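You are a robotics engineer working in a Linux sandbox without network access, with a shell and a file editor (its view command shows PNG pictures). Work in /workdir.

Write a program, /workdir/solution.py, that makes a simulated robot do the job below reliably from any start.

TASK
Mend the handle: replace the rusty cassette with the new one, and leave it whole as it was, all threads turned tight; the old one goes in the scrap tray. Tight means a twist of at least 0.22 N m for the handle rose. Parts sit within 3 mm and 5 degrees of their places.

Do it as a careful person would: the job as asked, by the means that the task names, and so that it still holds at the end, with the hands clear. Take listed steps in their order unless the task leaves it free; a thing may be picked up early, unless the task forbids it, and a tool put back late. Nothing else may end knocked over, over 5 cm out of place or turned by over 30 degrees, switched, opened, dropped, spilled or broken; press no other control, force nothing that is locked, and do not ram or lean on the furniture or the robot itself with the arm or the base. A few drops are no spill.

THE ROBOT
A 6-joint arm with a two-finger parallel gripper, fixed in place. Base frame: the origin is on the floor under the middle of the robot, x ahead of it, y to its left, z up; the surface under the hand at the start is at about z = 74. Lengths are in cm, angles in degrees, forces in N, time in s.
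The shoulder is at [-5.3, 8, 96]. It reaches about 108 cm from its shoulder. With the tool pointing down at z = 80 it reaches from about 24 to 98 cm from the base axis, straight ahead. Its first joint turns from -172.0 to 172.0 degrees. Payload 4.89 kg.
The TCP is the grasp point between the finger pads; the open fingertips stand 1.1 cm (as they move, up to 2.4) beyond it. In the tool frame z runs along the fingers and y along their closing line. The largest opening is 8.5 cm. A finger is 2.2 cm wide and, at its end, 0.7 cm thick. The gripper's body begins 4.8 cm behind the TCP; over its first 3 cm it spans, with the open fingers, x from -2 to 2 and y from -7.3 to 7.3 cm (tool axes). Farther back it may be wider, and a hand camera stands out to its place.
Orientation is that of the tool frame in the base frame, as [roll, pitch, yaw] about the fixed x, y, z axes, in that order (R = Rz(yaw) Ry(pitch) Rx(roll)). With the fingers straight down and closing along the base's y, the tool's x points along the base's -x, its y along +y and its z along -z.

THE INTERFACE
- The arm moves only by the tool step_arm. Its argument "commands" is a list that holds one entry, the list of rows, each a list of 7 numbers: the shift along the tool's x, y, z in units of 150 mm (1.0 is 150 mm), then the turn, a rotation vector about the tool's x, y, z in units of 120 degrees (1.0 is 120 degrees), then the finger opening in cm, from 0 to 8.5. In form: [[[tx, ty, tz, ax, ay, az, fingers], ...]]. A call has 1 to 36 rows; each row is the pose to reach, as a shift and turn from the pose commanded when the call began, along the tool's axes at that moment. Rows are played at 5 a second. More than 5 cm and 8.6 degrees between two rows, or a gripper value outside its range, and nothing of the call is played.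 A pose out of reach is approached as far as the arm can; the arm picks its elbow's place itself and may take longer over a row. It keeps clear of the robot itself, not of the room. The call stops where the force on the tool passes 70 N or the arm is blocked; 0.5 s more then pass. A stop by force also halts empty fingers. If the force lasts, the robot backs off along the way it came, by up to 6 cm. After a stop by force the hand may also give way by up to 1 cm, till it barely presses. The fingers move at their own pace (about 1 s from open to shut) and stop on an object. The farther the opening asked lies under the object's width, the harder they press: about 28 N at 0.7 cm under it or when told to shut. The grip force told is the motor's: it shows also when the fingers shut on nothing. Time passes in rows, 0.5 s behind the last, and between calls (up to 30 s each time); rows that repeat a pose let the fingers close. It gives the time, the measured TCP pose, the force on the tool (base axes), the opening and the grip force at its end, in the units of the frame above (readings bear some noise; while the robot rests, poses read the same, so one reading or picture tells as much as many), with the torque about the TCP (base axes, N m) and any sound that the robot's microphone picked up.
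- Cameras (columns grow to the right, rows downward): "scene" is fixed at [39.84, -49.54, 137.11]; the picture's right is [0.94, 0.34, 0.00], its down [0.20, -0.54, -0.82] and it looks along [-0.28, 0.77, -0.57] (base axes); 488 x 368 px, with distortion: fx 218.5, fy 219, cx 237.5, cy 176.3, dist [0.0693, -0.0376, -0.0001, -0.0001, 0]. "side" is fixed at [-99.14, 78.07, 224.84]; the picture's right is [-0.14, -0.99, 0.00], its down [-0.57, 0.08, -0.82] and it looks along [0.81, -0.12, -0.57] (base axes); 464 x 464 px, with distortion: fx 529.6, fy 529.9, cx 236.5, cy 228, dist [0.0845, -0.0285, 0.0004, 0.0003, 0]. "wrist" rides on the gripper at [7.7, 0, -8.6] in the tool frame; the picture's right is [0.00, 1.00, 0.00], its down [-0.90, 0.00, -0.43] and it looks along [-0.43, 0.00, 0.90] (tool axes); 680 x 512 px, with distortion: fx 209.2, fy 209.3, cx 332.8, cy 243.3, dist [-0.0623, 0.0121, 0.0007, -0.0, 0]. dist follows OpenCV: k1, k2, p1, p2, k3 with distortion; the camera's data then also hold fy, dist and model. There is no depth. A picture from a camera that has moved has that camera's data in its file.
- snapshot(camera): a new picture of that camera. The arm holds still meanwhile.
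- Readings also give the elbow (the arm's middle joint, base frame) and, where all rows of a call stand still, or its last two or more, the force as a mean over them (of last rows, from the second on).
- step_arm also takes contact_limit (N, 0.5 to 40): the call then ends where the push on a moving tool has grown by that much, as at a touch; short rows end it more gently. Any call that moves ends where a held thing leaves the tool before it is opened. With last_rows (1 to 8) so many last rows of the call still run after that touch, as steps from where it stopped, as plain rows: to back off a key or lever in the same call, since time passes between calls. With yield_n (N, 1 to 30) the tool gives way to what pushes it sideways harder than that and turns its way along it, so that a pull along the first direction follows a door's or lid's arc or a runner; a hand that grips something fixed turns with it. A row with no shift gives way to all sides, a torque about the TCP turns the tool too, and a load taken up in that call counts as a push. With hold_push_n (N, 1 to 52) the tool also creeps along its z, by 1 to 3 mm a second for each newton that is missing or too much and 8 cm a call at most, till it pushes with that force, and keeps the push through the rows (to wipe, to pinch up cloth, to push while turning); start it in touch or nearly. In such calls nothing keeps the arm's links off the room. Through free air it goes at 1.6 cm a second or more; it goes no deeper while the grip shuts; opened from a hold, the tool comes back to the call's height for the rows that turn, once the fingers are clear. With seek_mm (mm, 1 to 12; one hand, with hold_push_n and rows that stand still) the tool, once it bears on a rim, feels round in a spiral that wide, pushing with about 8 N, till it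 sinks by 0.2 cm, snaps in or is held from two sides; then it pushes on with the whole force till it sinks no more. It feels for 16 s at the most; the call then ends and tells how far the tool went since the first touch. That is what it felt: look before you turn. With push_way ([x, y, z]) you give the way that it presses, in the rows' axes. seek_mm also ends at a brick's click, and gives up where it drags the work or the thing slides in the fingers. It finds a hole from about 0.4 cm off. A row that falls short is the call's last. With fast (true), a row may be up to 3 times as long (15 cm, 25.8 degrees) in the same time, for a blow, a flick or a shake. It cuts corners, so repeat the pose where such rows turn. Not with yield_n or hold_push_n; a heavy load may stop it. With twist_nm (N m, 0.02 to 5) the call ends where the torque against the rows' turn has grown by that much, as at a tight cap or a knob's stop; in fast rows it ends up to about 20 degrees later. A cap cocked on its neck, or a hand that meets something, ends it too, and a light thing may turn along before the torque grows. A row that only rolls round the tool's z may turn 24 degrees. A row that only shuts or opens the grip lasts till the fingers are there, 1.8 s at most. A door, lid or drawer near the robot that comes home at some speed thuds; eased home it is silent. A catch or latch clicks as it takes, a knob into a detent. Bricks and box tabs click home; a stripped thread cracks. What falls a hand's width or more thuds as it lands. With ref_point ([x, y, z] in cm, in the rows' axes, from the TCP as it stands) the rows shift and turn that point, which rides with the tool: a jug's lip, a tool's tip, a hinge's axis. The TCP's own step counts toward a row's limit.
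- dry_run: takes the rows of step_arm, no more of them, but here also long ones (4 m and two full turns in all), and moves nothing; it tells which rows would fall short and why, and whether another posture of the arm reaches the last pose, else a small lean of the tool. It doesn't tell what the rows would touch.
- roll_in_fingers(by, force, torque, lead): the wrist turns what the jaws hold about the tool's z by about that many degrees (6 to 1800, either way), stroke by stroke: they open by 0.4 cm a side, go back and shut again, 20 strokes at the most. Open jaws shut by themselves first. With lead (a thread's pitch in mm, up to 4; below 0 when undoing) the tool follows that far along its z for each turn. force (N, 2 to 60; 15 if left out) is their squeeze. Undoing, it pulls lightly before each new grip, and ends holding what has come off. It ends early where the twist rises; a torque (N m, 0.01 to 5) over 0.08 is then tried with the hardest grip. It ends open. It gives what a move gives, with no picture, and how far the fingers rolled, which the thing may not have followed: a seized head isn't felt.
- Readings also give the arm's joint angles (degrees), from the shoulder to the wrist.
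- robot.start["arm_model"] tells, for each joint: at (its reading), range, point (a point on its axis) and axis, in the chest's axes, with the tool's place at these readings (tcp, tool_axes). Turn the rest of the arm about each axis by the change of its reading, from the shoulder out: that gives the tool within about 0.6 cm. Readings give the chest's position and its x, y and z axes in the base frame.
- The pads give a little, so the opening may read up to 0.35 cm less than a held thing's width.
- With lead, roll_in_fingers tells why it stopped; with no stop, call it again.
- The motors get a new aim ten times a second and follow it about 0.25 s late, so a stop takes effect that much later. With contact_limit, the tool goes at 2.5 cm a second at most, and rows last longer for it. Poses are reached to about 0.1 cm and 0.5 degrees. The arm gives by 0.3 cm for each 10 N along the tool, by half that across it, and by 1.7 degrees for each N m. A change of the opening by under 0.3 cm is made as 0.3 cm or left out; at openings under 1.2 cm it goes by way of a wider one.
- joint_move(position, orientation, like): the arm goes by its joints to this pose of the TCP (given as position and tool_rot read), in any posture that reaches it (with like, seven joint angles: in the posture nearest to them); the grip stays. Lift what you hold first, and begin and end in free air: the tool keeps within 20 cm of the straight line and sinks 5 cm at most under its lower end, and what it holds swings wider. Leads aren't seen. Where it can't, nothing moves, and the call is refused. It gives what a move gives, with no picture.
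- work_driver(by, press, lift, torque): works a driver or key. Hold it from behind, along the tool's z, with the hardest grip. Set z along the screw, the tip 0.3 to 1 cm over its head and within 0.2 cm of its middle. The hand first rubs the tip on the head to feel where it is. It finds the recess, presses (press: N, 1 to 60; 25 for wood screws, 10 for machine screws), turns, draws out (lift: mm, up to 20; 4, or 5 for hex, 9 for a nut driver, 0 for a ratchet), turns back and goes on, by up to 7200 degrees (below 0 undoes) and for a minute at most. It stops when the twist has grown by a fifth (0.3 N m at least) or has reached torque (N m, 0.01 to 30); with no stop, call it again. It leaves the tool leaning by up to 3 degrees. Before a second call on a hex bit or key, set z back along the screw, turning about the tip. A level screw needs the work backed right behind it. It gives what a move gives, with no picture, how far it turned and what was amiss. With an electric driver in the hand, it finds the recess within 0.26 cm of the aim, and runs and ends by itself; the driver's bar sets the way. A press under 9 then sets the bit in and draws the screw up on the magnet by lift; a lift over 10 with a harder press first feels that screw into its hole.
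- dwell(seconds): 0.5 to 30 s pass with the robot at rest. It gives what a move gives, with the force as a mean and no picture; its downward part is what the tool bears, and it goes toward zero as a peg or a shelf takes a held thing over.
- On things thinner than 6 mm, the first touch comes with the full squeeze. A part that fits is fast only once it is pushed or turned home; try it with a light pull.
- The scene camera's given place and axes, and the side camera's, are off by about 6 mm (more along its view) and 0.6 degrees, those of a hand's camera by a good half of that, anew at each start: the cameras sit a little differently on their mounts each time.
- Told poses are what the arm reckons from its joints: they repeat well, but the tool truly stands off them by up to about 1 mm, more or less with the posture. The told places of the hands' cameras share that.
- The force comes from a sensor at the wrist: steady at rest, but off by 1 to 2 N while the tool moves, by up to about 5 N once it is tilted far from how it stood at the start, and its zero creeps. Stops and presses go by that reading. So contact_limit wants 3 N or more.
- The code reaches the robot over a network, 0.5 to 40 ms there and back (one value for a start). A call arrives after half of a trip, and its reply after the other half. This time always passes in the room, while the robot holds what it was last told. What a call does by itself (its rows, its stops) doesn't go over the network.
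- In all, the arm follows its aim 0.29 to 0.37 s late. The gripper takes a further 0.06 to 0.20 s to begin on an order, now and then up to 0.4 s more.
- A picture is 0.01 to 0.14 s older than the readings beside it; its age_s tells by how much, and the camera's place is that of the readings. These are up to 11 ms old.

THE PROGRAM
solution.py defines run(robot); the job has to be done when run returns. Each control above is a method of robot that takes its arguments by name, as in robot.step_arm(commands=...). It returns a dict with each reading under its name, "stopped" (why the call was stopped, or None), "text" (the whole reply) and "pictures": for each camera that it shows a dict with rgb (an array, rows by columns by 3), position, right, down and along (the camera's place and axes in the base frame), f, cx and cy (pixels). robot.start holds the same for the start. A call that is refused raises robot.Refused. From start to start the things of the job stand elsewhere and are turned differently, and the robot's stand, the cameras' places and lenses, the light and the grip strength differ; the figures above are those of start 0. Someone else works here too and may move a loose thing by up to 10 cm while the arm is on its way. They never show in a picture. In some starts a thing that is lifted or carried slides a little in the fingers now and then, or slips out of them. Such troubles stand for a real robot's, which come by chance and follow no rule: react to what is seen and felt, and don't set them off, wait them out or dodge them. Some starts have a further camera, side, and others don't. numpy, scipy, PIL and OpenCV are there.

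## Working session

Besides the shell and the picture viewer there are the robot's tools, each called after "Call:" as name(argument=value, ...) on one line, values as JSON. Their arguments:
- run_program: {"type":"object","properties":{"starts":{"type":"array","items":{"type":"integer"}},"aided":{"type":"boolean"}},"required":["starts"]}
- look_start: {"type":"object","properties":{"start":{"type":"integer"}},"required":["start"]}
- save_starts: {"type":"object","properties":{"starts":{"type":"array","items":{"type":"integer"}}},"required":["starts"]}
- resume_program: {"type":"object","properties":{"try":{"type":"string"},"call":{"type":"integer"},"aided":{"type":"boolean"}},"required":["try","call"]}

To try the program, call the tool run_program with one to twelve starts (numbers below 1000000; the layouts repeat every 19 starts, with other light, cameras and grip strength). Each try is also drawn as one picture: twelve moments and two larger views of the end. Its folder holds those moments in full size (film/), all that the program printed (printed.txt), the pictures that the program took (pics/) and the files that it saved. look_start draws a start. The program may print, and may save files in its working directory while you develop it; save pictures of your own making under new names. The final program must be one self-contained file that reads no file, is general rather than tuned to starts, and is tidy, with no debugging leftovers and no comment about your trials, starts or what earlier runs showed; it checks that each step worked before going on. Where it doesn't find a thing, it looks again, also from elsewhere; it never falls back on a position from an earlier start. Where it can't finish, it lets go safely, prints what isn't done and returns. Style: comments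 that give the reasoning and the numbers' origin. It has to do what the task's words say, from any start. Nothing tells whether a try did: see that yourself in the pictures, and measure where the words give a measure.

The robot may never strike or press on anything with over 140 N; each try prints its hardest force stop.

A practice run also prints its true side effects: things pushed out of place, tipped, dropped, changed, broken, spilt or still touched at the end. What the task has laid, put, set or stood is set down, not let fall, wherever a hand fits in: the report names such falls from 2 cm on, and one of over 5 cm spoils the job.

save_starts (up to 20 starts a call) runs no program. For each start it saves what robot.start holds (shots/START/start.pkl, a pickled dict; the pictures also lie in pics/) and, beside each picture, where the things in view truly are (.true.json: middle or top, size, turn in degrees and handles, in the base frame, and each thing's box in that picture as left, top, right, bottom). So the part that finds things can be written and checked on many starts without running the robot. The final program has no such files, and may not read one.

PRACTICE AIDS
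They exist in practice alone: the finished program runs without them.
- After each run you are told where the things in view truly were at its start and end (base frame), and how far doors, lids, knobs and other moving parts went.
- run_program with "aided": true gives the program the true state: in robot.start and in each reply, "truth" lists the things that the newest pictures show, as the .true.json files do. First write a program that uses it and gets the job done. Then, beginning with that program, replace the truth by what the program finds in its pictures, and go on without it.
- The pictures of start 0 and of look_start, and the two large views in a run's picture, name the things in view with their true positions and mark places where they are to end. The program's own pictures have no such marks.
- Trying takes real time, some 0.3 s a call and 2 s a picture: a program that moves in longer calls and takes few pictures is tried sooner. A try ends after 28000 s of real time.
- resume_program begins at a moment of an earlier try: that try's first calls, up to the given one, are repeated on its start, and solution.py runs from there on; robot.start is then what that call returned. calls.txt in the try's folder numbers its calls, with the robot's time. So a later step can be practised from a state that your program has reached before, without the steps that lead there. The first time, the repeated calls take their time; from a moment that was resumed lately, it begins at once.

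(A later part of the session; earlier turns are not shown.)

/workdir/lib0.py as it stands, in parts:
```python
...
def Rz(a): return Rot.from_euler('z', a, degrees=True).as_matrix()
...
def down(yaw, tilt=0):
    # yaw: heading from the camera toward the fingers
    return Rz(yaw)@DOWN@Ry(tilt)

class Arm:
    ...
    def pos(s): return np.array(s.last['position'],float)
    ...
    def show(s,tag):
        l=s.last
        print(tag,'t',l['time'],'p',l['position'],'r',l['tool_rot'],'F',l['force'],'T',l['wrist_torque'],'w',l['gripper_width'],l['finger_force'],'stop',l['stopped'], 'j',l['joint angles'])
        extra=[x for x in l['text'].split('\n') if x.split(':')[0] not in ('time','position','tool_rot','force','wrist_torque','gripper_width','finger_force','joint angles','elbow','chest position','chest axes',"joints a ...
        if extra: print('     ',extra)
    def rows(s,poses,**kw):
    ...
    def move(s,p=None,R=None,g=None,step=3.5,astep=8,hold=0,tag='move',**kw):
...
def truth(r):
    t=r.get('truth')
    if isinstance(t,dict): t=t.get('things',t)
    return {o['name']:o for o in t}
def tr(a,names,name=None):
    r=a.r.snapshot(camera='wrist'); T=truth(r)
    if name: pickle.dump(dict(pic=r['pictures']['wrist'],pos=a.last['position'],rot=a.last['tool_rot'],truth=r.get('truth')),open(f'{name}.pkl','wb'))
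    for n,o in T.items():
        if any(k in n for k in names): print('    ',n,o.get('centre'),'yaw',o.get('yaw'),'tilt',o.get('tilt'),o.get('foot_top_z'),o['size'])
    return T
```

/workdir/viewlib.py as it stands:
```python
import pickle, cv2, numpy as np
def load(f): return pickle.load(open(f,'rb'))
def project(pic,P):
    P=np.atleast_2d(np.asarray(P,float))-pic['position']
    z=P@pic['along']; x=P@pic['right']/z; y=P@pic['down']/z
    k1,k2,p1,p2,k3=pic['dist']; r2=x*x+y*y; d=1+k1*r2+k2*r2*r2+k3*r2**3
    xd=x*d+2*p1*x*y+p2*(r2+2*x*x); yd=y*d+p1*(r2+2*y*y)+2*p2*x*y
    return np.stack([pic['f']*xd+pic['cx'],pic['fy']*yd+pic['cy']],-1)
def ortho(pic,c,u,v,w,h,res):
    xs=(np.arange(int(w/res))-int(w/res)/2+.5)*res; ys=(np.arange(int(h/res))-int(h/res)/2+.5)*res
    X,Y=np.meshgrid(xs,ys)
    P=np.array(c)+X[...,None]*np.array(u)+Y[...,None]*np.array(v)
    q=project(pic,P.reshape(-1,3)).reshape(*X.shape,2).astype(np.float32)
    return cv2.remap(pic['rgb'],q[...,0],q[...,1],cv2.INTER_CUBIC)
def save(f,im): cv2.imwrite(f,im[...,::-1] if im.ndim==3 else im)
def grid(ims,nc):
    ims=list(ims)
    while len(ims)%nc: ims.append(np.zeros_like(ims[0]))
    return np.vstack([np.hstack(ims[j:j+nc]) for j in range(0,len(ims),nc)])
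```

Call:
resume_program(try="008_start17", call=166, aided=true)

```text
start 17: the program ran to its end; ended at 503 s after 62 calls; force stops 0; side effects: lev cassette is still touched; picture: runs/009_start17/film.png
truly, at the start (base frame, cm): cassette middle [3.0, 55.6, 74.4], turned 33.0 degrees; nylon bush middle [9.2, 75.7, 80.2], turned -45.0 degrees; handle rose middle [9.2, 75.7, 79.3], turned -45.0 degrees; door lever middle [13.3, 71.6, 83.0], turned -45.0 degrees; lev scrap top [38.2, 51.6, 74.4], turned -45.0 degrees; scrap tray middle [38.2, 51.6, 75.5], turned -45.0 degrees; leaflet middle [39.0, 85.5, 87.3], turned -57.0 degrees
truly, at the end (base frame, cm): cassette middle [9.2, 75.8, 83.8], turned 45.0 degrees; nylon bush middle [-1.5, 66.5, 74.6], turned -45.0 degrees; handle rose middle [-6.3, 74.3, 74.8], turned 42.0 degrees; door lever middle [16.0, 66.1, 78.1], turned 45.0 degrees; rusty cassette middle [38.3, 51.7, 74.8], turned -45.0 degrees; lev scrap top [38.2, 51.6, 74.4], turned -45.0 degrees; lever rest middle [-3.9, 101.5, 76.1], turned -45.0 degrees; leaflet middle [39.0, 85.5, 87.3], turned -57.0 degrees; scrap tray middle [38.2, 51.6, 75.5], turned -45.0 degrees
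0 0 0 from [2.000e-02 1.000e-02 8.579e+01] to [ 2.000e-02 -4.000e-02  8.316e+01] [179.5, -0.1, -135.1] [-0.2, 0.2, -0.7] False [9.2, 75.7, 81.1] 45.0 1
-0.1 0 0 from [-1.400e-01  6.000e-02  8.583e+01] to [1.000e-02 1.000e-02 8.495e+01] [179.6, -0.1, -135.1] [0.9, -1.0, -1.4] True [9.2, 75.7, 82.9] 45.0 1
0.1 0 0 from [-1.000e-02 -1.000e-02  8.586e+01] to [ 0.000e+00 -1.000e-02  8.326e+01] [-180.0, 0.2, -135.1] [0.0, 0.2, -0.7] False [9.2, 75.7, 81.2] 45.0 0
0 -0.1 0 from [-1.100e-01 -6.000e-02  8.586e+01] to [-2.000e-02 -9.000e-02  8.321e+01] [-179.7, 0.2, -135.1] [3.2, -0.4, 0.8] False [9.1, 75.7, 81.2] 45.0 0
0 0.1 0 from [-1.200e-01  8.000e-02  8.583e+01] to [-9.000e-02  6.000e-02  8.509e+01] [-179.8, 0.1, -135.1] [0.7, -1.6, -0.5] True [9.2, 75.8, 83.1] 45.0 0
-0.2 0 0 from [-1.600e-01  4.000e-02  8.578e+01] to [-8.00e-02  7.00e-02  8.51e+01] [-179.8, 0.1, -135.1] [0.6, -0.8, -0.1] True [9.2, 75.8, 83.1] 45.0 0
0.2 0 0 from [6.000e-02 1.000e-02 8.579e+01] to [4.000e-02 0.000e+00 8.318e+01] [179.7, -0.2, -135.1] [0.1, -0.5, -0.2] False [9.2, 75.7, 81.2] 45.0 0
0 -0.2 0 from [-0.15 -0.25 85.82] to [-4.000e-02 -1.100e-01  8.503e+01] [179.8, -0.1, -135.1] [2.1, -0.7, 0.3] True [9.1, 75.7, 83.0] 45.0 0
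0 0.2 0 from [-1.300e-01  7.000e-02  8.582e+01] to [-8.00e-02  9.00e-02  8.51e+01] [179.8, -0.2, -135.1] [0.9, -0.7, 0.0] True [9.2, 75.8, 83.1] 45.0 0
0.35 0 0 from [3.500e-01 3.000e-02 8.578e+01] to [3.700e-01 1.000e-02 8.532e+01] [-179.9, 0.1, -134.6] [-0.2, 0.6, 1.3] True [9.5, 75.5, 83.3] 45.0 0
0 0 -3 from [-3.000e-02  3.000e-02  8.582e+01] to [1.000e-02 1.000e-02 8.498e+01] [-179.8, 0.0, -138.3] [0.2, -1.1, -0.2] True [9.2, 75.7, 83.0] 42.0 0
0 0 3 from [ 1.000e-02 -2.000e-02  8.576e+01] to [ 1.000e-02 -4.000e-02  8.495e+01] [-179.8, 0.0, -132.0] [0.1, -0.4, -0.9] True [9.2, 75.7, 82.9] 48.0 0
0 0 -6 from [-6.000e-02  7.000e-02  8.581e+01] to [0.000e+00 3.000e-02 8.504e+01] [179.6, 0.0, -140.8] [0.3, -1.1, 0.0] True [9.2, 75.7, 83.0] 39.0 0
0 0 6 from [-1.200e-01 -2.000e-02  8.583e+01] to [-3.000e-02 -0.000e+00  8.505e+01] [-179.9, -0.1, -129.2] [0.3, -1.0, -0.1] True [9.2, 75.7, 83.0] 51.0 0
0 0 12 from [-4.00e-02  1.00e-02  8.58e+01] to [-1.000e-02  1.000e-02  8.507e+01] [-179.9, -0.1, -122.9] [0.2, -1.3, 0.0] True [9.2, 75.7, 83.1] 57.0 0
```

```bash
cd /workdir; cat > main0.py <<'EOF'
np.set_printoptions(suppress=True)
def run(robot):
    a=Arm(robot); a.grip=2.5
    c=np.array([9.2,75.7]); yaw=-45
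    D=lambda x,y,z: np.array([c[0],c[1],0])+Rz(yaw)@[x,y,z]
    a.show=lambda t:None
    for mode in ('push','seek'):
      for dx,dy,da in [(-.15,0,0),(0,.15,0),(.1,-.1,0),(.25,0,0),(0,0,-2),(0,0,3),(0,0,-4),(0,0,6)]:
        a.move(a.p*[1,1,0]+[0,0,86.5],step=1)
        a.move(D(dx+1,dy+1,86.5),down(45+da))
        a.move(D(dx,dy,85.6),down(45+da),hold=2)
        p0=a.pos; t0=a.last['time']
        if mode=='push': a.move(D(dx,dy,83.8),step=.15,contact_limit=15)
        else: a.rows([(a.p,a.R,a.grip)]*5,hold_push_n=8,seek_mm=3)
        T=truth(robot.snapshot(camera='wrist'))['cassette']
        print(mode,dx,dy,da,'from',(Rz(-yaw)@(p0-D(0,0,0))).round(2),'to',(Rz(-yaw)@(a.pos-D(0,0,0))).round(2),a.last['tool_rot'],a.last['force'],a.last['wrist_torque'],round(a.last['time']-t0,1),(a.last['stopped'] or '')[:150 if mode=='seek' else 10],T['centre'],T['yaw'],T['tilt'])
    print(a.last['text'])
    a.move(a.p*[1,1,0]+[0,0,85.8],step=1)
    a.move(D(0,0,85.8),down(45),hold=2)
EOF
cat lib0.py main0.py > solution.py; tail -1 runs/009*/calls.txt
```

```text
228 503.1 s step_arm
```

Call:
resume_program(try="008_start17", call=166, aided=true)

```text
start 17: the program ran to its end; ended at 654 s after 82 calls; force stops 0; side effects: none; picture: runs/010_start17/film.png
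truly, at the start (base frame, cm): cassette middle [3.0, 55.6, 74.4], turned 33.0 degrees; nylon bush middle [9.2, 75.7, 80.2], turned -45.0 degrees; handle rose middle [9.2, 75.7, 79.3], turned -45.0 degrees; door lever middle [13.3, 71.6, 83.0], turned -45.0 degrees; lev scrap top [38.2, 51.6, 74.4], turned -45.0 degrees; scrap tray middle [38.2, 51.6, 75.5], turned -45.0 degrees; leaflet middle [39.0, 85.5, 87.3], turned -57.0 degrees
truly, at the end (base frame, cm): cassette middle [14.8, 76.7, 78.8], turned 158.0 degrees; nylon bush middle [-1.5, 66.5, 74.6], turned -45.0 degrees; handle rose middle [-6.3, 74.3, 74.8], turned 42.0 degrees; door lever middle [16.0, 66.1, 78.1], turned 45.0 degrees; rusty cassette middle [38.3, 51.7, 74.8], turned -45.0 degrees; lev scrap top [38.2, 51.6, 74.4], turned -45.0 degrees; lever rest middle [-3.9, 101.5, 76.1], turned -45.0 degrees; leaflet middle [39.0, 85.5, 87.3], turned -57.0 degrees; scrap tray middle [38.2, 51.6, 75.5], turned -45.0 degrees
, 0.12, 0.01] 3.1  [9.2, 75.6, 81.9] 45.0 1
push 0 0 -2 from [ 0.05 -0.01 85.59] to [ 0.02 -0.01 83.8 ] [179.7, -0.1, -137.1] [0.2, 0.3, -0.3] [-0.07, 0.05, 0.0] 3.1  [9.2, 75.7, 81.8] 43.0 0
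push 0 0 3 from [-0.02 -0.01 85.61] to [ 0.01 -0.03 83.78] [179.7, -0.1, -132.4] [1.1, 0.1, -0.5] [-0.02, 0.14, -0.01] 3.0  [9.2, 75.7, 81.8] 48.0 0
push 0 0 -4 from [-0.01  0.04 85.56] to [ 0.04 -0.04 83.81] [179.8, 0.0, -139.2] [0.2, -0.3, -0.6] [0.03, 0.03, 0.01] 3.1  [9.2, 75.7, 81.8] 41.0 0
push 0 0 6 from [ 0.05  0.01 85.62] to [ 0.04  0.   83.82] [179.9, -0.2, -129.3] [-0.6, -4.3, 1.6] [0.0, 0.01, -0.01] 3.0  [9.2, 75.7, 81.8] 51.0 0
seek -0.15 0 0 from [-0.11  0.02 85.54] to [ 0.   -0.01 81.22] [-180.0, -0.1, -135.5] [0.8, 0.1, 0.9] [0.0, 0.06, 0.02] 5.0 stopped in row 5: it sank and bears again, or is held from two sides; the commanded pose is now the measured one [9.2, 75.7, 79.2] 45.0 0
seek 0 0.15 0 from [ 0.    0.14 85.57] to [ 0.06  0.42 81.16] [179.9, -0.1, -134.9] [-3.1, -1.7, 8.6] [-0.02, 0.05, 0.01] 19.9  [14.8, 76.7, 78.8] 158.0 180
seek 0.1 -0.1 0 from [ 0.13 -0.09 85.2 ] to [ 0.35  0.21 81.17] [179.9, -0.1, -135.1] [-3.7, -0.7, 6.6] [-0.08, 0.01, 0.0] 19.7  [14.8, 76.7, 78.8] 158.0 180
seek 0.25 0 0 from [ 0.33  0.07 85.24] to [ 0.   -0.08 81.17] [-179.7, 0.5, -135.2] [1.3, -0.1, 7.5] [-0.06, 0.13, 0.0] 19.6  [14.8, 76.7, 78.8] 158.0 180
seek 0 0 -2 from [ 0.06 -0.04 85.13] to [ 0.37  0.12 81.17] [179.9, 0.1, -137.6] [2.0, 3.4, 5.4] [-0.03, 0.06, 0.0] 19.7  [14.8, 76.7, 78.8] 158.0 180
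seek 0 0 3 from [-0.06 -0.21 85.23] to [ 0.33 -0.16 81.16] [179.8, -0.1, -131.8] [1.4, 4.4, 7.3] [0.08, -0.13, 0.01] 19.7  [14.8, 76.7, 78.8] 158.0 180
seek 0 0 -4 from [ 0.01 -0.18 85.26] to [ 0.04 -0.11 81.16] [179.9, -0.2, -138.7] [-3.1, -1.0, 7.2] [-0.06, -0.02, 0.03] 19.7  [14.8, 76.7, 78.8] 158.0 180
seek 0 0 6 from [ 0.05  0.05 85.3 ] to [-0.04  0.34 81.16] [-179.9, -0.1, -128.8] [-5.0, 0.8, 7.4] [-0.04, 0.06, 0.07] 19.7  [14.8, 76.7, 78.8] 158.0 180
time: 651.2
position: [9.41, 75.97, 81.16]
tool_rot: [-179.9, -0.1, -128.8]
force: [-5.0, 0.8, 7.4]
mean force: [-0.1, -0.65, 6.7]
wrist_torque: [-0.04, 0.06, 0.07]
gripper_width: 2.52
finger_force: 1.0
joint angles: [77.3, 46.9, 0.0, 73.2, 119.9, 90.0, 26.0]
elbow: [12.09, 30.4, 125.0]
joints allow a turn about the tool's z of: [150.0, -200.0]
the tool went since the first touch: [0.14, 0.28, 0.0]
chest position: [-0.01, -0.02, 96.02]
chest axes: [[1.0, 0.0, 0.0001], [0.0, 1.0, 0.0002], [-0.0001, -0.0002, 1.0]]
```

```bash
cd /workdir; R=$(ls -d runs/* | tail -1); tail -1 $R/calls.txt; head -12 $R/printed.txt
```

```text
248 654.2 s step_arm
push -0.15 0 0 from [-0.13  0.01 85.59] to [-0.03  0.01 83.78] [180.0, -0.1, -135.1] [2.0, -3.2, 1.1] [-0.08, -0.06, 0.02] 3.0  [9.2, 75.7, 81.7] 45.0 0
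push 0 0.15 0 from [ 0.04  0.12 85.59] to [ 0.05  0.02 83.81] [179.7, -0.3, -135.1] [-2.1, -2.0, 0.5] [-0.06, 0.09, 0.0] 3.1  [9.2, 75.7, 81.8] 45.0 0
push 0.1 -0.1 0 from [ 0.16 -0.1  85.61] to [ 0.08 -0.08 83.76] [179.7, -0.1, -135.1] [0.0, 0.2, -0.7] [-0.05, -0.01, 0.0] 3.1  [9.2, 75.6, 81.7] 45.0 0
push 0.25 0 0 from [ 0.25  0.03 85.59] to [ 0.11 -0.03 83.92] [179.4, 0.0, -135.1] [-3.9, 3.7, 1.9] [0.08, 0.12, 0.01] 3.1  [9.2, 75.6, 81.9] 45.0 1
push 0 0 -2 from [ 0.05 -0.01 85.59] to [ 0.02 -0.01 83.8 ] [179.7, -0.1, -137.1] [0.2, 0.3, -0.3] [-0.07, 0.05, 0.0] 3.1  [9.2, 75.7, 81.8] 43.0 0
push 0 0 3 from [-0.02 -0.01 85.61] to [ 0.01 -0.03 83.78] [179.7, -0.1, -132.4] [1.1, 0.1, -0.5] [-0.02, 0.14, -0.01] 3.0  [9.2, 75.7, 81.8] 48.0 0
push 0 0 -4 from [-0.01  0.04 85.56] to [ 0.04 -0.04 83.81] [179.8, 0.0, -139.2] [0.2, -0.3, -0.6] [0.03, 0.03, 0.01] 3.1  [9.2, 75.7, 81.8] 41.0 0
push 0 0 6 from [ 0.05  0.01 85.62] to [ 0.04  0.   83.82] [179.9, -0.2, -129.3] [-0.6, -4.3, 1.6] [0.0, 0.01, -0.01] 3.0  [9.2, 75.7, 81.8] 51.0 0
seek -0.15 0 0 from [-0.11  0.02 85.54] to [ 0.   -0.01 81.22] [-180.0, -0.1, -135.5] [0.8, 0.1, 0.9] [0.0, 0.06, 0.02] 5.0 stopped in row 5: it sank and bears again, or is held from two sides; the commanded pose is now the measured one [9.2, 75.7, 79.2] 45.0 0
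seek 0 0.15 0 from [ 0.    0.14 85.57] to [ 0.06  0.42 81.16] [179.9, -0.1, -134.9] [-3.1, -1.7, 8.6] [-0.02, 0.05, 0.01] 19.9  [14.8, 76.7, 78.8] 158.0 180
seek 0.1 -0.1 0 from [ 0.13 -0.09 85.2 ] to [ 0.35  0.21 81.17] [179.9, -0.1, -135.1] [-3.7, -0.7, 6.6] [-0.08, 0.01, 0.0] 19.7  [14.8, 76.7, 78.8] 158.0 180
seek 0.25 0 0 from [ 0.33  0.07 85.24] to [ 0.   -0.08 81.17] [-179.7, 0.5, -135.2] [1.3, -0.1, 7.5] [-0.06, 0.13, 0.0] 19.6  [14.8, 76.7, 78.8] 158.0 180
```

```bash
cd /workdir; sed -n 205,218p runs/010*/calls.txt; cat > main0.py <<'EOF'
np.set_printoptions(suppress=True)
def run(robot):
    a=Arm(robot); a.grip=2.5
    c=np.array([9.2,75.7]); yaw=-45
    D=lambda x,y,z: np.array([c[0],c[1],0])+Rz(yaw)@[x,y,z]
    tr(a,['cass'],'e0')
    a.move(a.p*[1,1,0]+[0,0,86.5],step=1)
    tr(a,['cass'],'e1')
    a.move(D(1,1.15,86.5),down(45))
    tr(a,['cass'],'e2')
    a.move(D(0,.15,85.6),down(45),hold=2)
    tr(a,['cass'],'e3')
EOF
cat lib0.py main0.py > solution.py
```

```text
205 475.9 s step_arm
206 475.9 s snapshot
207 477.2 s step_arm
208 478.1 s step_arm
209 479.4 s step_arm
210 484.4 s step_arm
211 484.4 s snapshot
212 486.3 s step_arm
213 487.4 s step_arm
214 488.7 s step_arm
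215 508.6 s step_arm
216 508.6 s snapshot
217 510.4 s step_arm
218 511.3 s step_arm
```

Call:
resume_program(try="010_start17", call=211, aided=true)

```text
start 17: the program ran to its end; ended at 504 s after 7 calls; force stops 0; side effects: none; picture: runs/011_start17/film.png
truly, at the start (base frame, cm): cassette middle [3.0, 55.6, 74.4], turned 33.0 degrees; nylon bush middle [9.2, 75.7, 80.2], turned -45.0 degrees; handle rose middle [9.2, 75.7, 79.3], turned -45.0 degrees; door lever middle [13.3, 71.6, 83.0], turned -45.0 degrees; lev scrap top [38.2, 51.6, 74.4], turned -45.0 degrees; scrap tray middle [38.2, 51.6, 75.5], turned -45.0 degrees; leaflet middle [39.0, 85.5, 87.3], turned -57.0 degrees
truly, at the end (base frame, cm): cassette middle [14.6, 76.4, 78.8], turned 151.0 degrees; nylon bush middle [-1.5, 66.5, 74.6], turned -45.0 degrees; handle rose middle [-6.3, 74.3, 74.8], turned 42.0 degrees; door lever middle [16.0, 66.1, 78.1], turned 45.0 degrees; rusty cassette middle [38.3, 51.7, 74.8], turned -45.0 degrees; lev scrap top [38.2, 51.6, 74.4], turned -45.0 degrees; lever rest middle [-3.9, 101.5, 76.1], turned -45.0 degrees; leaflet middle [39.0, 85.5, 87.3], turned -57.0 degrees; scrap tray middle [38.2, 51.6, 75.5], turned -45.0 degrees
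     cassette [14.6, 76.4, 78.8] yaw 151.0 tilt 180 [78.4, 79.2] [3.8, 3.8, 0.8]
     rusty cassette [38.3, 51.7, 74.8] yaw -45.0 tilt 0 [74.4, 75.2] [3.8, 3.8, 0.8]
move t 501.3 p [9.28, 76.21, 86.13] r [179.8, 0.0, -135.3] F [-0.2, -0.4, -0.9] T [0.03, -0.05, 0.0] w 2.52 0.0 stop None j [77.3, 43.8, 0.0, 70.9, 114.8, 89.8, 32.6]
     cassette [14.6, 76.4, 78.8] yaw 151.0 tilt 180 [78.4, 79.2] [3.8, 3.8, 0.8]
     rusty cassette [38.3, 51.7, 74.8] yaw -45.0 tilt 0 [74.4, 75.2] [3.8, 3.8, 0.8]
move t 502.2 p [10.76, 75.8, 86.1] r [179.7, -0.1, -135.2] F [-0.5, 0.3, -1.0] T [-0.09, -0.07, 0.0] w 2.52 0.1 stop None j [76.2, 43.4, 0.0, 71.7, 115.1, 89.7, 31.4]
     cassette [14.6, 76.4, 78.8] yaw 151.0 tilt 180 [78.4, 79.2] [3.8, 3.8, 0.8]
     rusty cassette [38.3, 51.7, 74.8] yaw -45.0 tilt 0 [74.4, 75.2] [3.8, 3.8, 0.8]
move t 503.6 p [9.38, 75.8, 85.25] r [179.8, 0.0, -135.3] F [1.0, 0.0, -0.1] T [0.0, 0.13, 0.0] w 2.52 0.2 stop None j [77.2, 43.8, 0.0, 72.2, 116.2, 89.8, 32.5]
      ['mean force: [0.51, 0.09, -0.28]']
     cassette [14.6, 76.4, 78.8] yaw 151.0 tilt 180 [78.4, 79.2] [3.8, 3.8, 0.8]
     rusty cassette [38.3, 51.7, 74.8] yaw -45.0 tilt 0 [74.4, 75.2] [3.8, 3.8, 0.8]
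```

```bash
cd /workdir; R=$(ls -d runs/* | tail -1); python3 -c "
from viewlib import *
import glob
R='$R/'
ims=[load(R+f'e{n}.pkl')['pic']['rgb'] for n in range(4)]
fs=sorted(glob.glob('runs/010_start17/pics/*wrist.png')); print(fs)
ims+=[cv2.imread(f)[...,::-1] for f in fs[-9:-5]]
save('v/a.png',grid([cv2.resize(i[150:390,210:450],None,fx=2,fy=2,interpolation=cv2.INTER_CUBIC) for i in ims],4))
"
```

```text
['runs/010_start17/pics/204_wrist.png', 'runs/010_start17/pics/209_wrist.png', 'runs/010_start17/pics/214_wrist.png', 'runs/010_start17/pics/219_wrist.png', 'runs/010_start17/pics/225_wrist.png', 'runs/010_start17/pics/230_wrist.png', 'runs/010_start17/pics/235_wrist.png', 'runs/010_start17/pics/240_wrist.png', 'runs/010_start17/pics/246_wrist.png', 'runs/010_start17/pics/251_wrist.png', 'runs/010_start17/pics/257_wrist.png', 'runs/010_start17/pics/262_wrist.png', 'runs/010_start17/pics/268_wrist.png', 'runs/010_start17/pics/274_wrist.png', 'runs/010_start17/pics/279_wrist.png', 'runs/010_start17/pics/285_wrist.png', 'runs/010_start17/pics/290_wrist.png']
```

View /workdir/v/a.png

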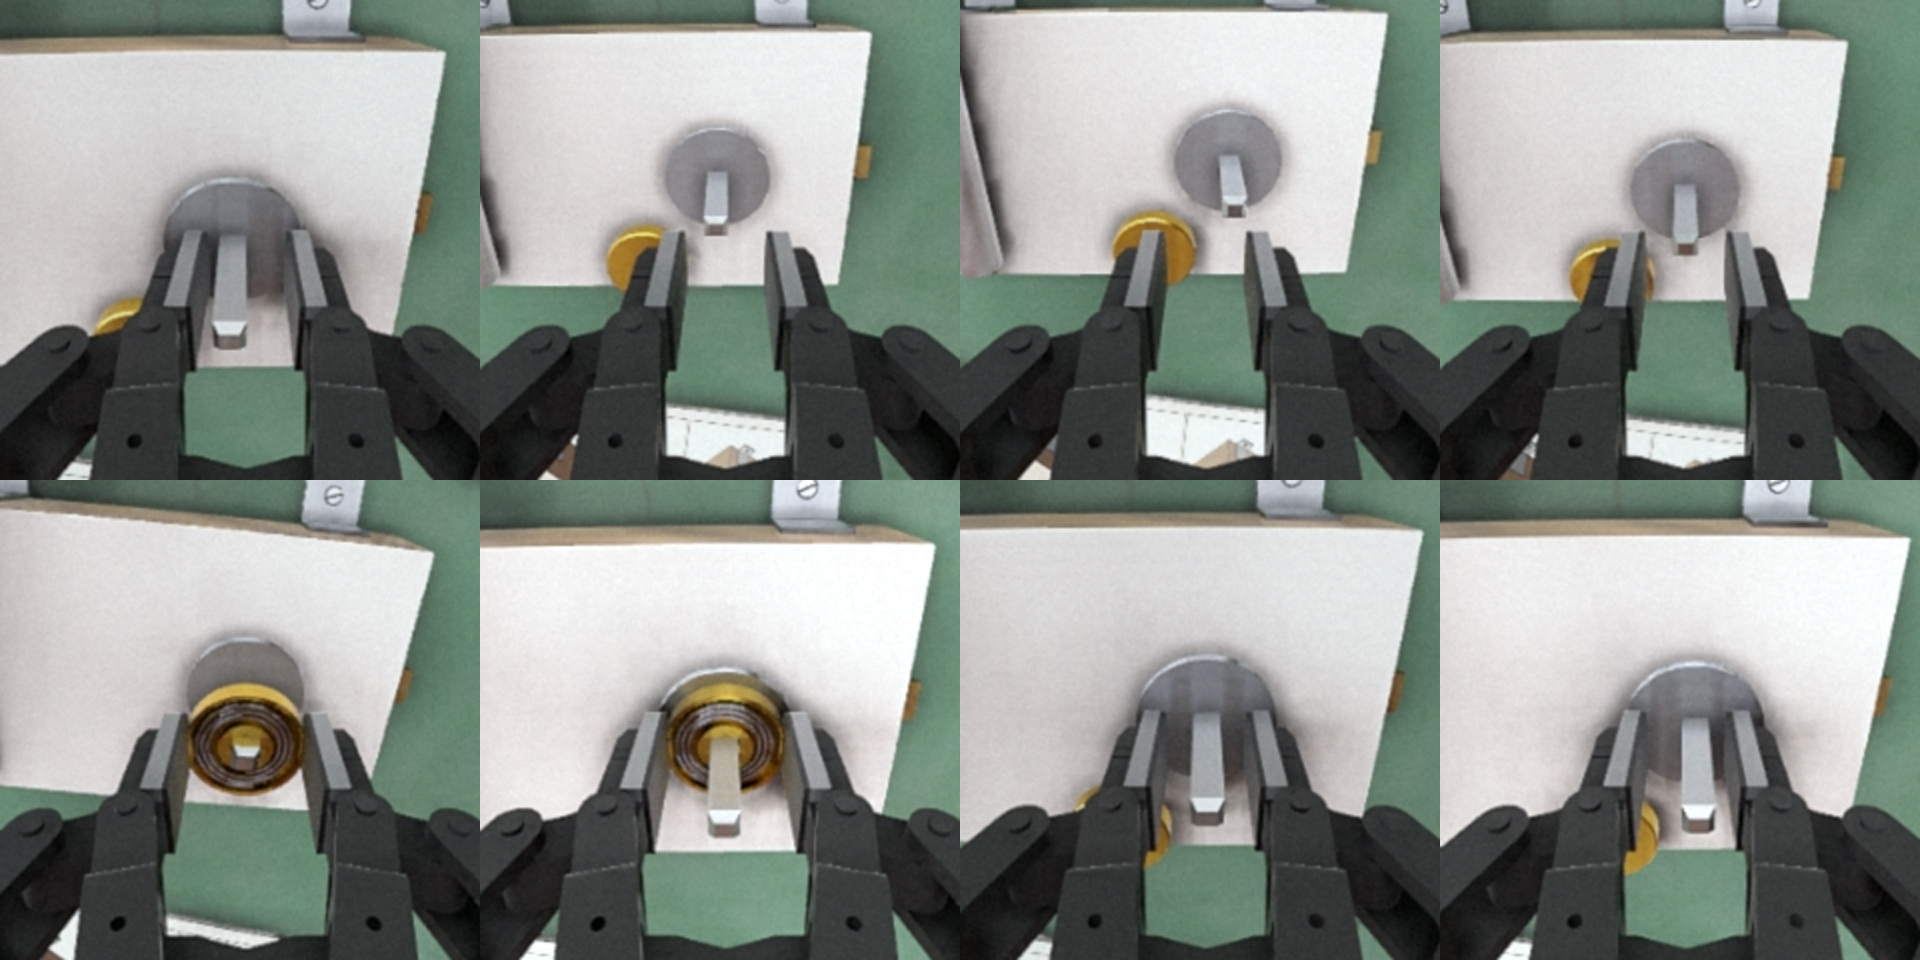

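```bash
cd /workdir; cat > main0.py <<'EOF'
np.set_printoptions(suppress=True)
def run(robot):
    a=Arm(robot); a.grip=2.5
    c=np.array([9.2,75.7]); yaw=-45
    D=lambda x,y,z: np.array([c[0],c[1],0])+Rz(yaw)@[x,y,z]
    tr(a,['cass'])
    for k in range(12):
        a.move(a.p*[1,1,0]+[0,0,87],step=1)
        a.move(D(5,-8,90),down(45))
        a.move(D(0,0,87),down(45))
        a.move(D(0,0,85.6),down(45),hold=2)
        a.move(D(0,0,81.2),step=.2,contact_limit=15)
        T=truth(robot.snapshot(camera='wrist'))['cassette']; print('T',T)
        if a.last['gripper_width']<3: break
EOF
cat lib0.py main0.py > solution.py
```

```text
(no output)
```

Call:
resume_program(try="010_start17", call=206, aided=true)

```text
start 17: the program ran to its end; ended at 545 s after 43 calls; force stops 0; side effects: lev cassette is still touched; picture: runs/012_start17/film.png
truly, at the start (base frame, cm): cassette middle [3.0, 55.6, 74.4], turned 33.0 degrees; nylon bush middle [9.2, 75.7, 80.2], turned -45.0 degrees; handle rose middle [9.2, 75.7, 79.3], turned -45.0 degrees; door lever middle [13.3, 71.6, 83.0], turned -45.0 degrees; lev scrap top [38.2, 51.6, 74.4], turned -45.0 degrees; scrap tray middle [38.2, 51.6, 75.5], turned -45.0 degrees; leaflet middle [39.0, 85.5, 87.3], turned -57.0 degrees
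truly, at the end (base frame, cm): cassette middle [9.2, 75.7, 79.2], turned 45.0 degrees; nylon bush middle [-1.5, 66.5, 74.6], turned -45.0 degrees; handle rose middle [-6.3, 74.3, 74.8], turned 42.0 degrees; door lever middle [16.0, 66.1, 78.1], turned 45.0 degrees; rusty cassette middle [38.3, 51.7, 74.8], turned -45.0 degrees; lev scrap top [38.2, 51.6, 74.4], turned -45.0 degrees; lever rest middle [-3.9, 101.5, 76.1], turned -45.0 degrees; leaflet middle [39.0, 85.5, 87.3], turned -57.0 degrees; scrap tray middle [38.2, 51.6, 75.5], turned -45.0 degrees
 32.1]
      ['mean force: [-0.1, 0.24, -0.42]']
move t 521.5 p [9.2, 75.68, 81.24] r [179.8, 0.0, -134.8] F [-0.4, -3.6, 1.8] T [-0.17, 0.0, -0.02] w 3.75 31.8 stop None j [77.3, 46.4, 0.0, 74.2, 120.7, 89.8, 32.1]
T {'name': 'cassette', 'centre': [9.2, 75.7, 79.2], 'size': [3.8, 3.8, 0.8], 'yaw': 45.0, 'tilt': 0, 'foot_top_z': [78.8, 79.6]}
move t 523.5 p [9.2, 75.73, 86.95] r [179.6, 0.2, -134.8] F [0.6, 0.0, -1.0] T [-0.03, 0.11, 0.0] w 3.75 31.8 stop None j [77.3, 42.6, 0.0, 71.9, 114.8, 89.7, 32.1]
move t 524.7 p [7.1, 66.55, 89.88] r [179.5, 0.2, -134.8] F [0.1, 0.1, -0.5] T [-0.02, 0.04, 0.0] w 3.75 31.4 stop None j [77.3, 29.2, 0.0, 89.9, 119.5, 89.7, 32.1]
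move t 526.0 p [9.17, 75.72, 86.95] r [179.6, 0.1, -134.8] F [-0.2, -0.7, -1.5] T [0.09, -0.01, 0.0] w 3.75 31.8 stop None j [77.3, 42.5, 0.0, 71.9, 114.8, 89.7, 32.1]
move t 527.3 p [9.16, 75.69, 85.55] r [179.6, 0.2, -134.8] F [0.3, 0.0, -0.4] T [-0.01, 0.05, 0.01] w 3.75 31.8 stop None j [77.3, 43.4, 0.0, 72.7, 116.4, 89.7, 32.1]
      ['mean force: [0.23, 0.08, -0.55]']
move t 533.1 p [9.21, 75.69, 81.22] r [179.8, 0.0, -134.8] F [-0.5, -4.3, 0.9] T [-0.08, 0.0, -0.01] w 3.75 31.7 stop None j [77.3, 46.4, 0.0, 74.2, 120.7, 89.8, 32.1]
T {'name': 'cassette', 'centre': [9.2, 75.7, 79.2], 'size': [3.8, 3.8, 0.8], 'yaw': 45.0, 'tilt': 0, 'foot_top_z': [78.8, 79.6]}
move t 535.0 p [9.22, 75.76, 86.95] r [179.6, 0.2, -134.8] F [-0.2, 0.2, -0.9] T [-0.05, 0.0, -0.01] w 3.75 31.9 stop None j [77.3, 42.6, 0.0, 71.8, 114.8, 89.7, 32.1]
move t 536.2 p [7.07, 66.52, 89.88] r [179.5, 0.2, -134.8] F [0.0, -0.2, -0.4] T [0.01, 0.01, 0.0] w 3.75 31.7 stop None j [77.3, 29.2, 0.0, 89.9, 119.5, 89.7, 32.1]
move t 537.5 p [9.19, 75.76, 86.89] r [179.6, 0.1, -134.8] F [0.1, -0.4, -0.3] T [0.02, 0.0, 0.02] w 2.52 0.0 stop None j [77.3, 42.6, 0.0, 71.8, 114.8, 89.7, 32.1]
move t 538.0 p [9.18, 75.75, 86.71] r [179.6, 0.1, -134.8] F [0.0, 0.1, -0.2] T [-0.02, -0.02, 0.02] w 2.07 0.1 stop stopped in row 1: the held thing left the tool; the commanded pose is now the measured one j [77.3, 42.7, 0.0, 71.9, 114.9, 89.7, 32.1]
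      ['stopped in row 1: the held thing left the tool; the commanded pose is now the measured one']
move t 544.9 p [9.16, 75.65, 81.97] r [179.8, 0.1, -134.8] F [-2.2, -3.6, 13.8] T [-0.21, 0.03, -0.02] w 2.52 0.8 stop None j [77.4, 45.8, 0.0, 74.0, 120.1, 89.9, 32.2]
T {'name': 'cassette', 'centre': [9.2, 75.7, 79.2], 'size': [3.8, 3.8, 0.8], 'yaw': 45.0, 'tilt': 0, 'foot_top_z': [78.8, 79.6]}
```

```bash
cd /workdir; R=$(ls -d runs/* | tail -1); tail -1 $R/calls.txt; grep -v "mean force" $R/printed.txt | sed 's/ j \[.*//' | cut -c1-160 | head -40
```

```text
249 545.0 s snapshot
     cassette [9.2, 75.7, 81.8] yaw 51.0 tilt 0 [81.4, 82.2] [3.8, 3.8, 0.8]
     rusty cassette [38.3, 51.7, 74.8] yaw -45.0 tilt 0 [74.4, 75.2] [3.8, 3.8, 0.8]
move t 477.5 p [9.2, 75.69, 86.98] r [179.8, 0.0, -129.3] F [0.4, 0.1, -0.9] T [-0.04, 0.06, -0.01] w 3.75 32.0 stop None
move t 478.7 p [7.07, 66.53, 89.93] r [179.6, 0.2, -134.8] F [-0.2, 0.8, -0.6] T [-0.14, -0.01, -0.02] w 3.75 32.2 stop None
move t 480.0 p [9.21, 75.74, 86.98] r [179.6, 0.1, -134.8] F [-0.3, -0.4, -0.9] T [0.06, -0.04, 0.01] w 3.75 32.3 stop None
move t 481.3 p [9.2, 75.74, 85.57] r [179.6, 0.2, -134.8] F [0.6, 0.5, -0.8] T [-0.07, 0.12, 0.03] w 3.75 31.7 stop None
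move t 487.1 p [9.2, 75.7, 81.24] r [179.7, 0.0, -134.8] F [0.2, -3.7, 2.1] T [-0.16, 0.09, -0.01] w 3.75 31.4 stop None
T {'name': 'cassette', 'centre': [9.2, 75.7, 79.2], 'size': [3.8, 3.8, 0.8], 'yaw': 45.0, 'tilt': 0, 'foot_top_z': [78.8, 79.6]}
move t 488.9 p [9.21, 75.72, 86.96] r [179.6, 0.2, -134.8] F [0.0, -0.2, -1.7] T [0.03, 0.0, 0.0] w 3.75 32.1 stop None
move t 490.2 p [7.05, 66.49, 89.92] r [179.5, 0.2, -134.8] F [0.2, 0.4, -1.1] T [-0.07, 0.03, 0.0] w 3.75 31.3 stop None
move t 491.5 p [9.2, 75.75, 86.9] r [179.6, 0.1, -134.8] F [-0.2, 0.0, -0.7] T [-0.01, -0.02, 0.0] w 3.75 31.2 stop None
move t 492.8 p [9.18, 75.75, 85.59] r [179.6, 0.2, -134.8] F [0.0, -0.5, -1.0] T [0.06, 0.0, 0.0] w 3.75 31.9 stop None
move t 498.6 p [9.22, 75.71, 81.21] r [179.8, 0.0, -134.8] F [-0.3, -3.7, 2.2] T [-0.17, 0.01, -0.02] w 3.75 31.6 stop None
T {'name': 'cassette', 'centre': [9.2, 75.7, 79.2], 'size': [3.8, 3.8, 0.8], 'yaw': 45.0, 'tilt': 0, 'foot_top_z': [78.8, 79.6]}
move t 500.5 p [9.23, 75.74, 86.95] r [179.6, 0.2, -134.8] F [0.2, 0.0, -1.2] T [-0.01, 0.04, 0.01] w 3.75 31.8 stop None
move t 501.7 p [7.08, 66.52, 89.87] r [179.6, 0.2, -134.8] F [-0.1, 0.4, -0.5] T [-0.07, -0.01, -0.01] w 3.75 31.9 stop None
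move t 503.0 p [9.16, 75.74, 86.92] r [179.6, 0.1, -134.8] F [0.4, -0.1, -0.8] T [-0.01, 0.04, 0.0] w 3.75 32.4 stop None
move t 504.3 p [9.16, 75.73, 85.58] r [179.6, 0.2, -134.8] F [0.4, -0.1, -0.5] T [0.01, 0.08, -0.01] w 3.75 31.5 stop None
move t 510.1 p [9.2, 75.72, 81.25] r [179.8, 0.0, -134.8] F [-0.2, -4.0, 2.0] T [-0.09, -0.01, -0.01] w 3.75 31.9 stop None
T {'name': 'cassette', 'centre': [9.2, 75.7, 79.2], 'size': [3.8, 3.8, 0.8], 'yaw': 45.0, 'tilt': 0, 'foot_top_z': [78.8, 79.6]}
move t 512.0 p [9.19, 75.7, 86.98] r [179.6, 0.2, -134.8] F [0.1, -0.2, -1.5] T [0.02, 0.02, 0.02] w 3.75 31.7 stop None
move t 513.2 p [7.09, 66.52, 89.88] r [179.5, 0.2, -134.8] F [-0.2, 0.1, -1.1] T [-0.02, -0.04, 0.01] w 3.75 31.7 stop None
move t 514.5 p [9.17, 75.75, 86.89] r [179.6, 0.1, -134.8] F [0.0, 0.3, -0.4] T [-0.05, -0.01, 0.0] w 3.75 32.2 stop None
move t 515.8 p [9.19, 75.72, 85.57] r [179.6, 0.2, -134.8] F [-0.2, 0.0, -0.5] T [0.0, -0.02, 0.0] w 3.75 31.9 stop None
move t 521.5 p [9.2, 75.68, 81.24] r [179.8, 0.0, -134.8] F [-0.4, -3.6, 1.8] T [-0.17, 0.0, -0.02] w 3.75 31.8 stop None
T {'name': 'cassette', 'centre': [9.2, 75.7, 79.2], 'size': [3.8, 3.8, 0.8], 'yaw': 45.0, 'tilt': 0, 'foot_top_z': [78.8, 79.6]}
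move t 523.5 p [9.2, 75.73, 86.95] r [179.6, 0.2, -134.8] F [0.6, 0.0, -1.0] T [-0.03, 0.11, 0.0] w 3.75 31.8 stop None
move t 524.7 p [7.1, 66.55, 89.88] r [179.5, 0.2, -134.8] F [0.1, 0.1, -0.5] T [-0.02, 0.04, 0.0] w 3.75 31.4 stop None
move t 526.0 p [9.17, 75.72, 86.95] r [179.6, 0.1, -134.8] F [-0.2, -0.7, -1.5] T [0.09, -0.01, 0.0] w 3.75 31.8 stop None
move t 527.3 p [9.16, 75.69, 85.55] r [179.6, 0.2, -134.8] F [0.3, 0.0, -0.4] T [-0.01, 0.05, 0.01] w 3.75 31.8 stop None
move t 533.1 p [9.21, 75.69, 81.22] r [179.8, 0.0, -134.8] F [-0.5, -4.3, 0.9] T [-0.08, 0.0, -0.01] w 3.75 31.7 stop None
T {'name': 'cassette', 'centre': [9.2, 75.7, 79.2], 'size': [3.8, 3.8, 0.8], 'yaw': 45.0, 'tilt': 0, 'foot_top_z': [78.8, 79.6]}
move t 535.0 p [9.22, 75.76, 86.95] r [179.6, 0.2, -134.8] F [-0.2, 0.2, -0.9] T [-0.05, 0.0, -0.01] w 3.75 31.9 stop None
move t 536.2 p [7.07, 66.52, 89.88] r [179.5, 0.2, -134.8] F [0.0, -0.2, -0.4] T [0.01, 0.01, 0.0] w 3.75 31.7 stop None
move t 537.5 p [9.19, 75.76, 86.89] r [179.6, 0.1, -134.8] F [0.1, -0.4, -0.3] T [0.02, 0.0, 0.02] w 2.52 0.0 stop None
move t 538.0 p [9.18, 75.75, 86.71] r [179.6, 0.1, -134.8] F [0.0, 0.1, -0.2] T [-0.02, -0.02, 0.02] w 2.07 0.1 stop stopped in row 1: the held thing left the t
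      ['stopped in row 1: the held thing left the tool; the commanded pose is now the measured one']
move t 544.9 p [9.16, 75.65, 81.97] r [179.8, 0.1, -134.8] F [-2.2, -3.6, 13.8] T [-0.21, 0.03, -0.02] w 2.52 0.8 stop None
T {'name': 'cassette', 'centre': [9.2, 75.7, 79.2], 'size': [3.8, 3.8, 0.8], 'yaw': 45.0, 'tilt': 0, 'foot_top_z': [78.8, 79.6]}
```

```bash
cd /workdir; cat > main0.py <<'EOF'
np.set_printoptions(suppress=True)
def run(robot):
    a=Arm(robot); a.grip=2.5
    c=np.array([9.2,75.7]); yaw=-45
    D=lambda x,y,z: np.array([c[0],c[1],0])+Rz(yaw)@[x,y,z]
    a.move(D(0,0,87),down(45))
    a.move(g=8.5,hold=2)
    tr(a,['cass'],'e0')
    a.move([-1.5,66.5,87],g=3.2)
    a.move([-1.5,66.5,78])
    a.move([-1.5,66.5,76.8],step=.4,contact_limit=3,hold=2)
    a.move(g=0,hold=3)
    tr(a,['bush'],'e1')
    a.move(a.p*[1,1,0]+[0,0,87])
    a.move(D(0,0,87))
    a.move(D(0,0,86),hold=2)
    tr(a,['bush'],'e2')
    a.move(D(0,0,82.2),step=.2,contact_limit=10)
    tr(a,['bush'],'e3')
    a.move(g=3.5,hold=2)
    a.move(D(0,0,87))
    a.move([-6.3,74.3,87],g=6.6)
    a.move([-6.3,74.3,78])
    a.move([-6.3,74.3,76.3],step=.4,contact_limit=3,hold=2)
    a.move(g=4,hold=3)
    a.move(a.p*[1,1,0]+[0,0,87])
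    a.move(D(0,0,87),down(135))
    a.move(D(0,0,83),step=1,contact_limit=5,hold=2)
    tr(a,['rose'],'e4')
    a.move(D(0,0,80.6),step=.15,contact_limit=5)
    tr(a,['rose'],'e5')
    for k in range(10):
        R0=a.R
        a.rows([(a.p,Rz(-20*i)@R0,a.grip) for i in range(1,10)],hold_push_n=4,twist_nm=.15); a.show('turn')
        tr(a,['rose'])
        if a.last['stopped']: break
        a.move(g=6.2,hold=2)
        a.move(D(0,0,a.pos[2]),down(135))
        a.move(g=4,hold=3)
EOF
cat lib0.py main0.py > solution.py
```

```text
(no output)
```

Call:
resume_program(try="012_start17", call=249, aided=true)

```text
start 17: the program ran to its end; ended at 646 s after 77 calls; force stops 0; side effects: lev rose is still touched; picture: runs/013_start17/film.png
truly, at the start (base frame, cm): cassette middle [3.0, 55.6, 74.4], turned 33.0 degrees; nylon bush middle [9.2, 75.7, 80.2], turned -45.0 degrees; handle rose middle [9.2, 75.7, 79.3], turned -45.0 degrees; door lever middle [13.3, 71.6, 83.0], turned -45.0 degrees; lev scrap top [38.2, 51.6, 74.4], turned -45.0 degrees; scrap tray middle [38.2, 51.6, 75.5], turned -45.0 degrees; leaflet middle [39.0, 85.5, 87.3], turned -57.0 degrees
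truly, at the end (base frame, cm): cassette middle [9.2, 75.7, 79.2], turned 46.0 degrees; nylon bush middle [9.2, 75.7, 80.2], turned -45.0 degrees; handle rose middle [9.2, 75.7, 79.5], turned -48.0 degrees; door lever middle [16.0, 66.1, 78.1], turned 45.0 degrees; rusty cassette middle [38.3, 51.7, 74.8], turned -45.0 degrees; lev scrap top [38.2, 51.6, 74.4], turned -45.0 degrees; lever rest middle [-3.9, 101.5, 76.1], turned -45.0 degrees; leaflet middle [39.0, 85.5, 87.3], turned -57.0 degrees; scrap tray middle [38.2, 51.6, 75.5], turned -45.0 degrees
t by 0.1 cm and 8.0 degrees)']
move t 634.4 p [9.27, 75.71, 81.19] r [-178.2, -0.5, 81.4] F [-4.8, 0.6, 1.3] T [0.01, 0.03, 0.01] w 5.19 31.6 stop None j [76.7, 46.2, 0.0, 74.7, 121.2, 88.1, 175.3]
      ['mean force: [-3.75, 0.53, 1.05]']
turn t 635.2 p [9.27, 75.71, 81.19] r [-178.2, -0.5, 81.4] F [-4.7, 0.6, 1.5] T [0.01, 0.04, -0.01] w 5.19 31.9 stop None j [76.7, 46.2, 0.0, 74.7, 121.2, 88.2, 175.4]
      ['out of reach, approached as far as the arm can: row 1 (row 1: joint 6 at its end (1 is at the shoulder); short by 0.0 cm and 20.0 degrees)']
     handle rose [9.2, 75.7, 79.5] yaw -48.0 tilt 0 [78.7, 80.3] [5.2, 5.2, 1.6]
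move t 637.4 p [9.27, 75.71, 81.19] r [-178.2, -0.5, 81.4] F [0.0, 0.1, -0.4] T [-0.02, -0.01, 0.01] w 6.21 0.1 stop None j [76.8, 46.2, 0.0, 74.7, 121.2, 88.2, 175.4]
      ['mean force: [-0.1, 0.0, -0.5]']
move t 638.3 p [9.36, 75.74, 81.18] r [-178.2, -0.5, 81.4] F [-0.2, 0.4, -0.6] T [-0.07, -0.02, 0.03] w 6.21 0.1 stop None j [76.7, 46.2, 0.0, 74.7, 121.2, 88.2, 175.3]
      ['out of reach, approached as far as the arm can: row 1 (row 1: joint 6 at its end (1 is at the shoulder); short by 0.1 cm and 8.0 degrees)']
move t 640.1 p [9.25, 75.73, 81.23] r [-178.1, -0.5, 81.4] F [-2.3, 0.7, 0.2] T [-0.03, 0.1, 0.01] w 5.19 32.4 stop None j [76.7, 46.1, 0.0, 74.7, 121.2, 88.1, 175.3]
      ['mean force: [-1.98, 0.45, -0.05]']
turn t 641.0 p [9.25, 75.73, 81.23] r [-178.1, -0.5, 81.4] F [-2.4, 0.3, 0.1] T [0.03, 0.08, 0.0] w 5.19 31.7 stop None j [76.7, 46.1, 0.0, 74.7, 121.2, 88.1, 175.3]
      ['out of reach, approached as far as the arm can: row 1 (row 1: joint 6 at its end (1 is at the shoulder); short by 0.0 cm and 20.0 degrees)']
     handle rose [9.2, 75.7, 79.5] yaw -48.0 tilt 0 [78.7, 80.3] [5.2, 5.2, 1.6]
move t 642.7 p [9.37, 75.7, 81.17] r [-178.6, -0.5, 81.4] F [0.3, 0.3, -0.1] T [-0.05, 0.04, 0.0] w 6.21 0.1 stop None j [76.8, 46.2, 0.0, 74.7, 121.3, 88.6, 175.4]
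      ['mean force: [-0.32, 0.3, -0.07]']
move t 643.6 p [9.48, 75.68, 81.14] r [-178.6, -0.5, 81.4] F [0.1, 0.4, -0.5] T [-0.07, 0.04, 0.01] w 6.21 0.0 stop None j [76.7, 46.2, 0.0, 74.7, 121.3, 88.6, 175.3]
      ['out of reach, approached as far as the arm can: row 1 (row 1: joint 6 at its end (1 is at the shoulder); short by 0.1 cm and 8.0 degrees)']
move t 645.5 p [9.26, 75.73, 81.26] r [-177.9, -0.6, 81.4] F [-5.3, 0.9, 1.1] T [-0.04, 0.04, 0.0] w 5.19 31.3 stop None j [76.6, 46.1, 0.0, 74.8, 121.3, 87.9, 175.2]
      ['mean force: [-4.08, 0.88, 0.87]']
```

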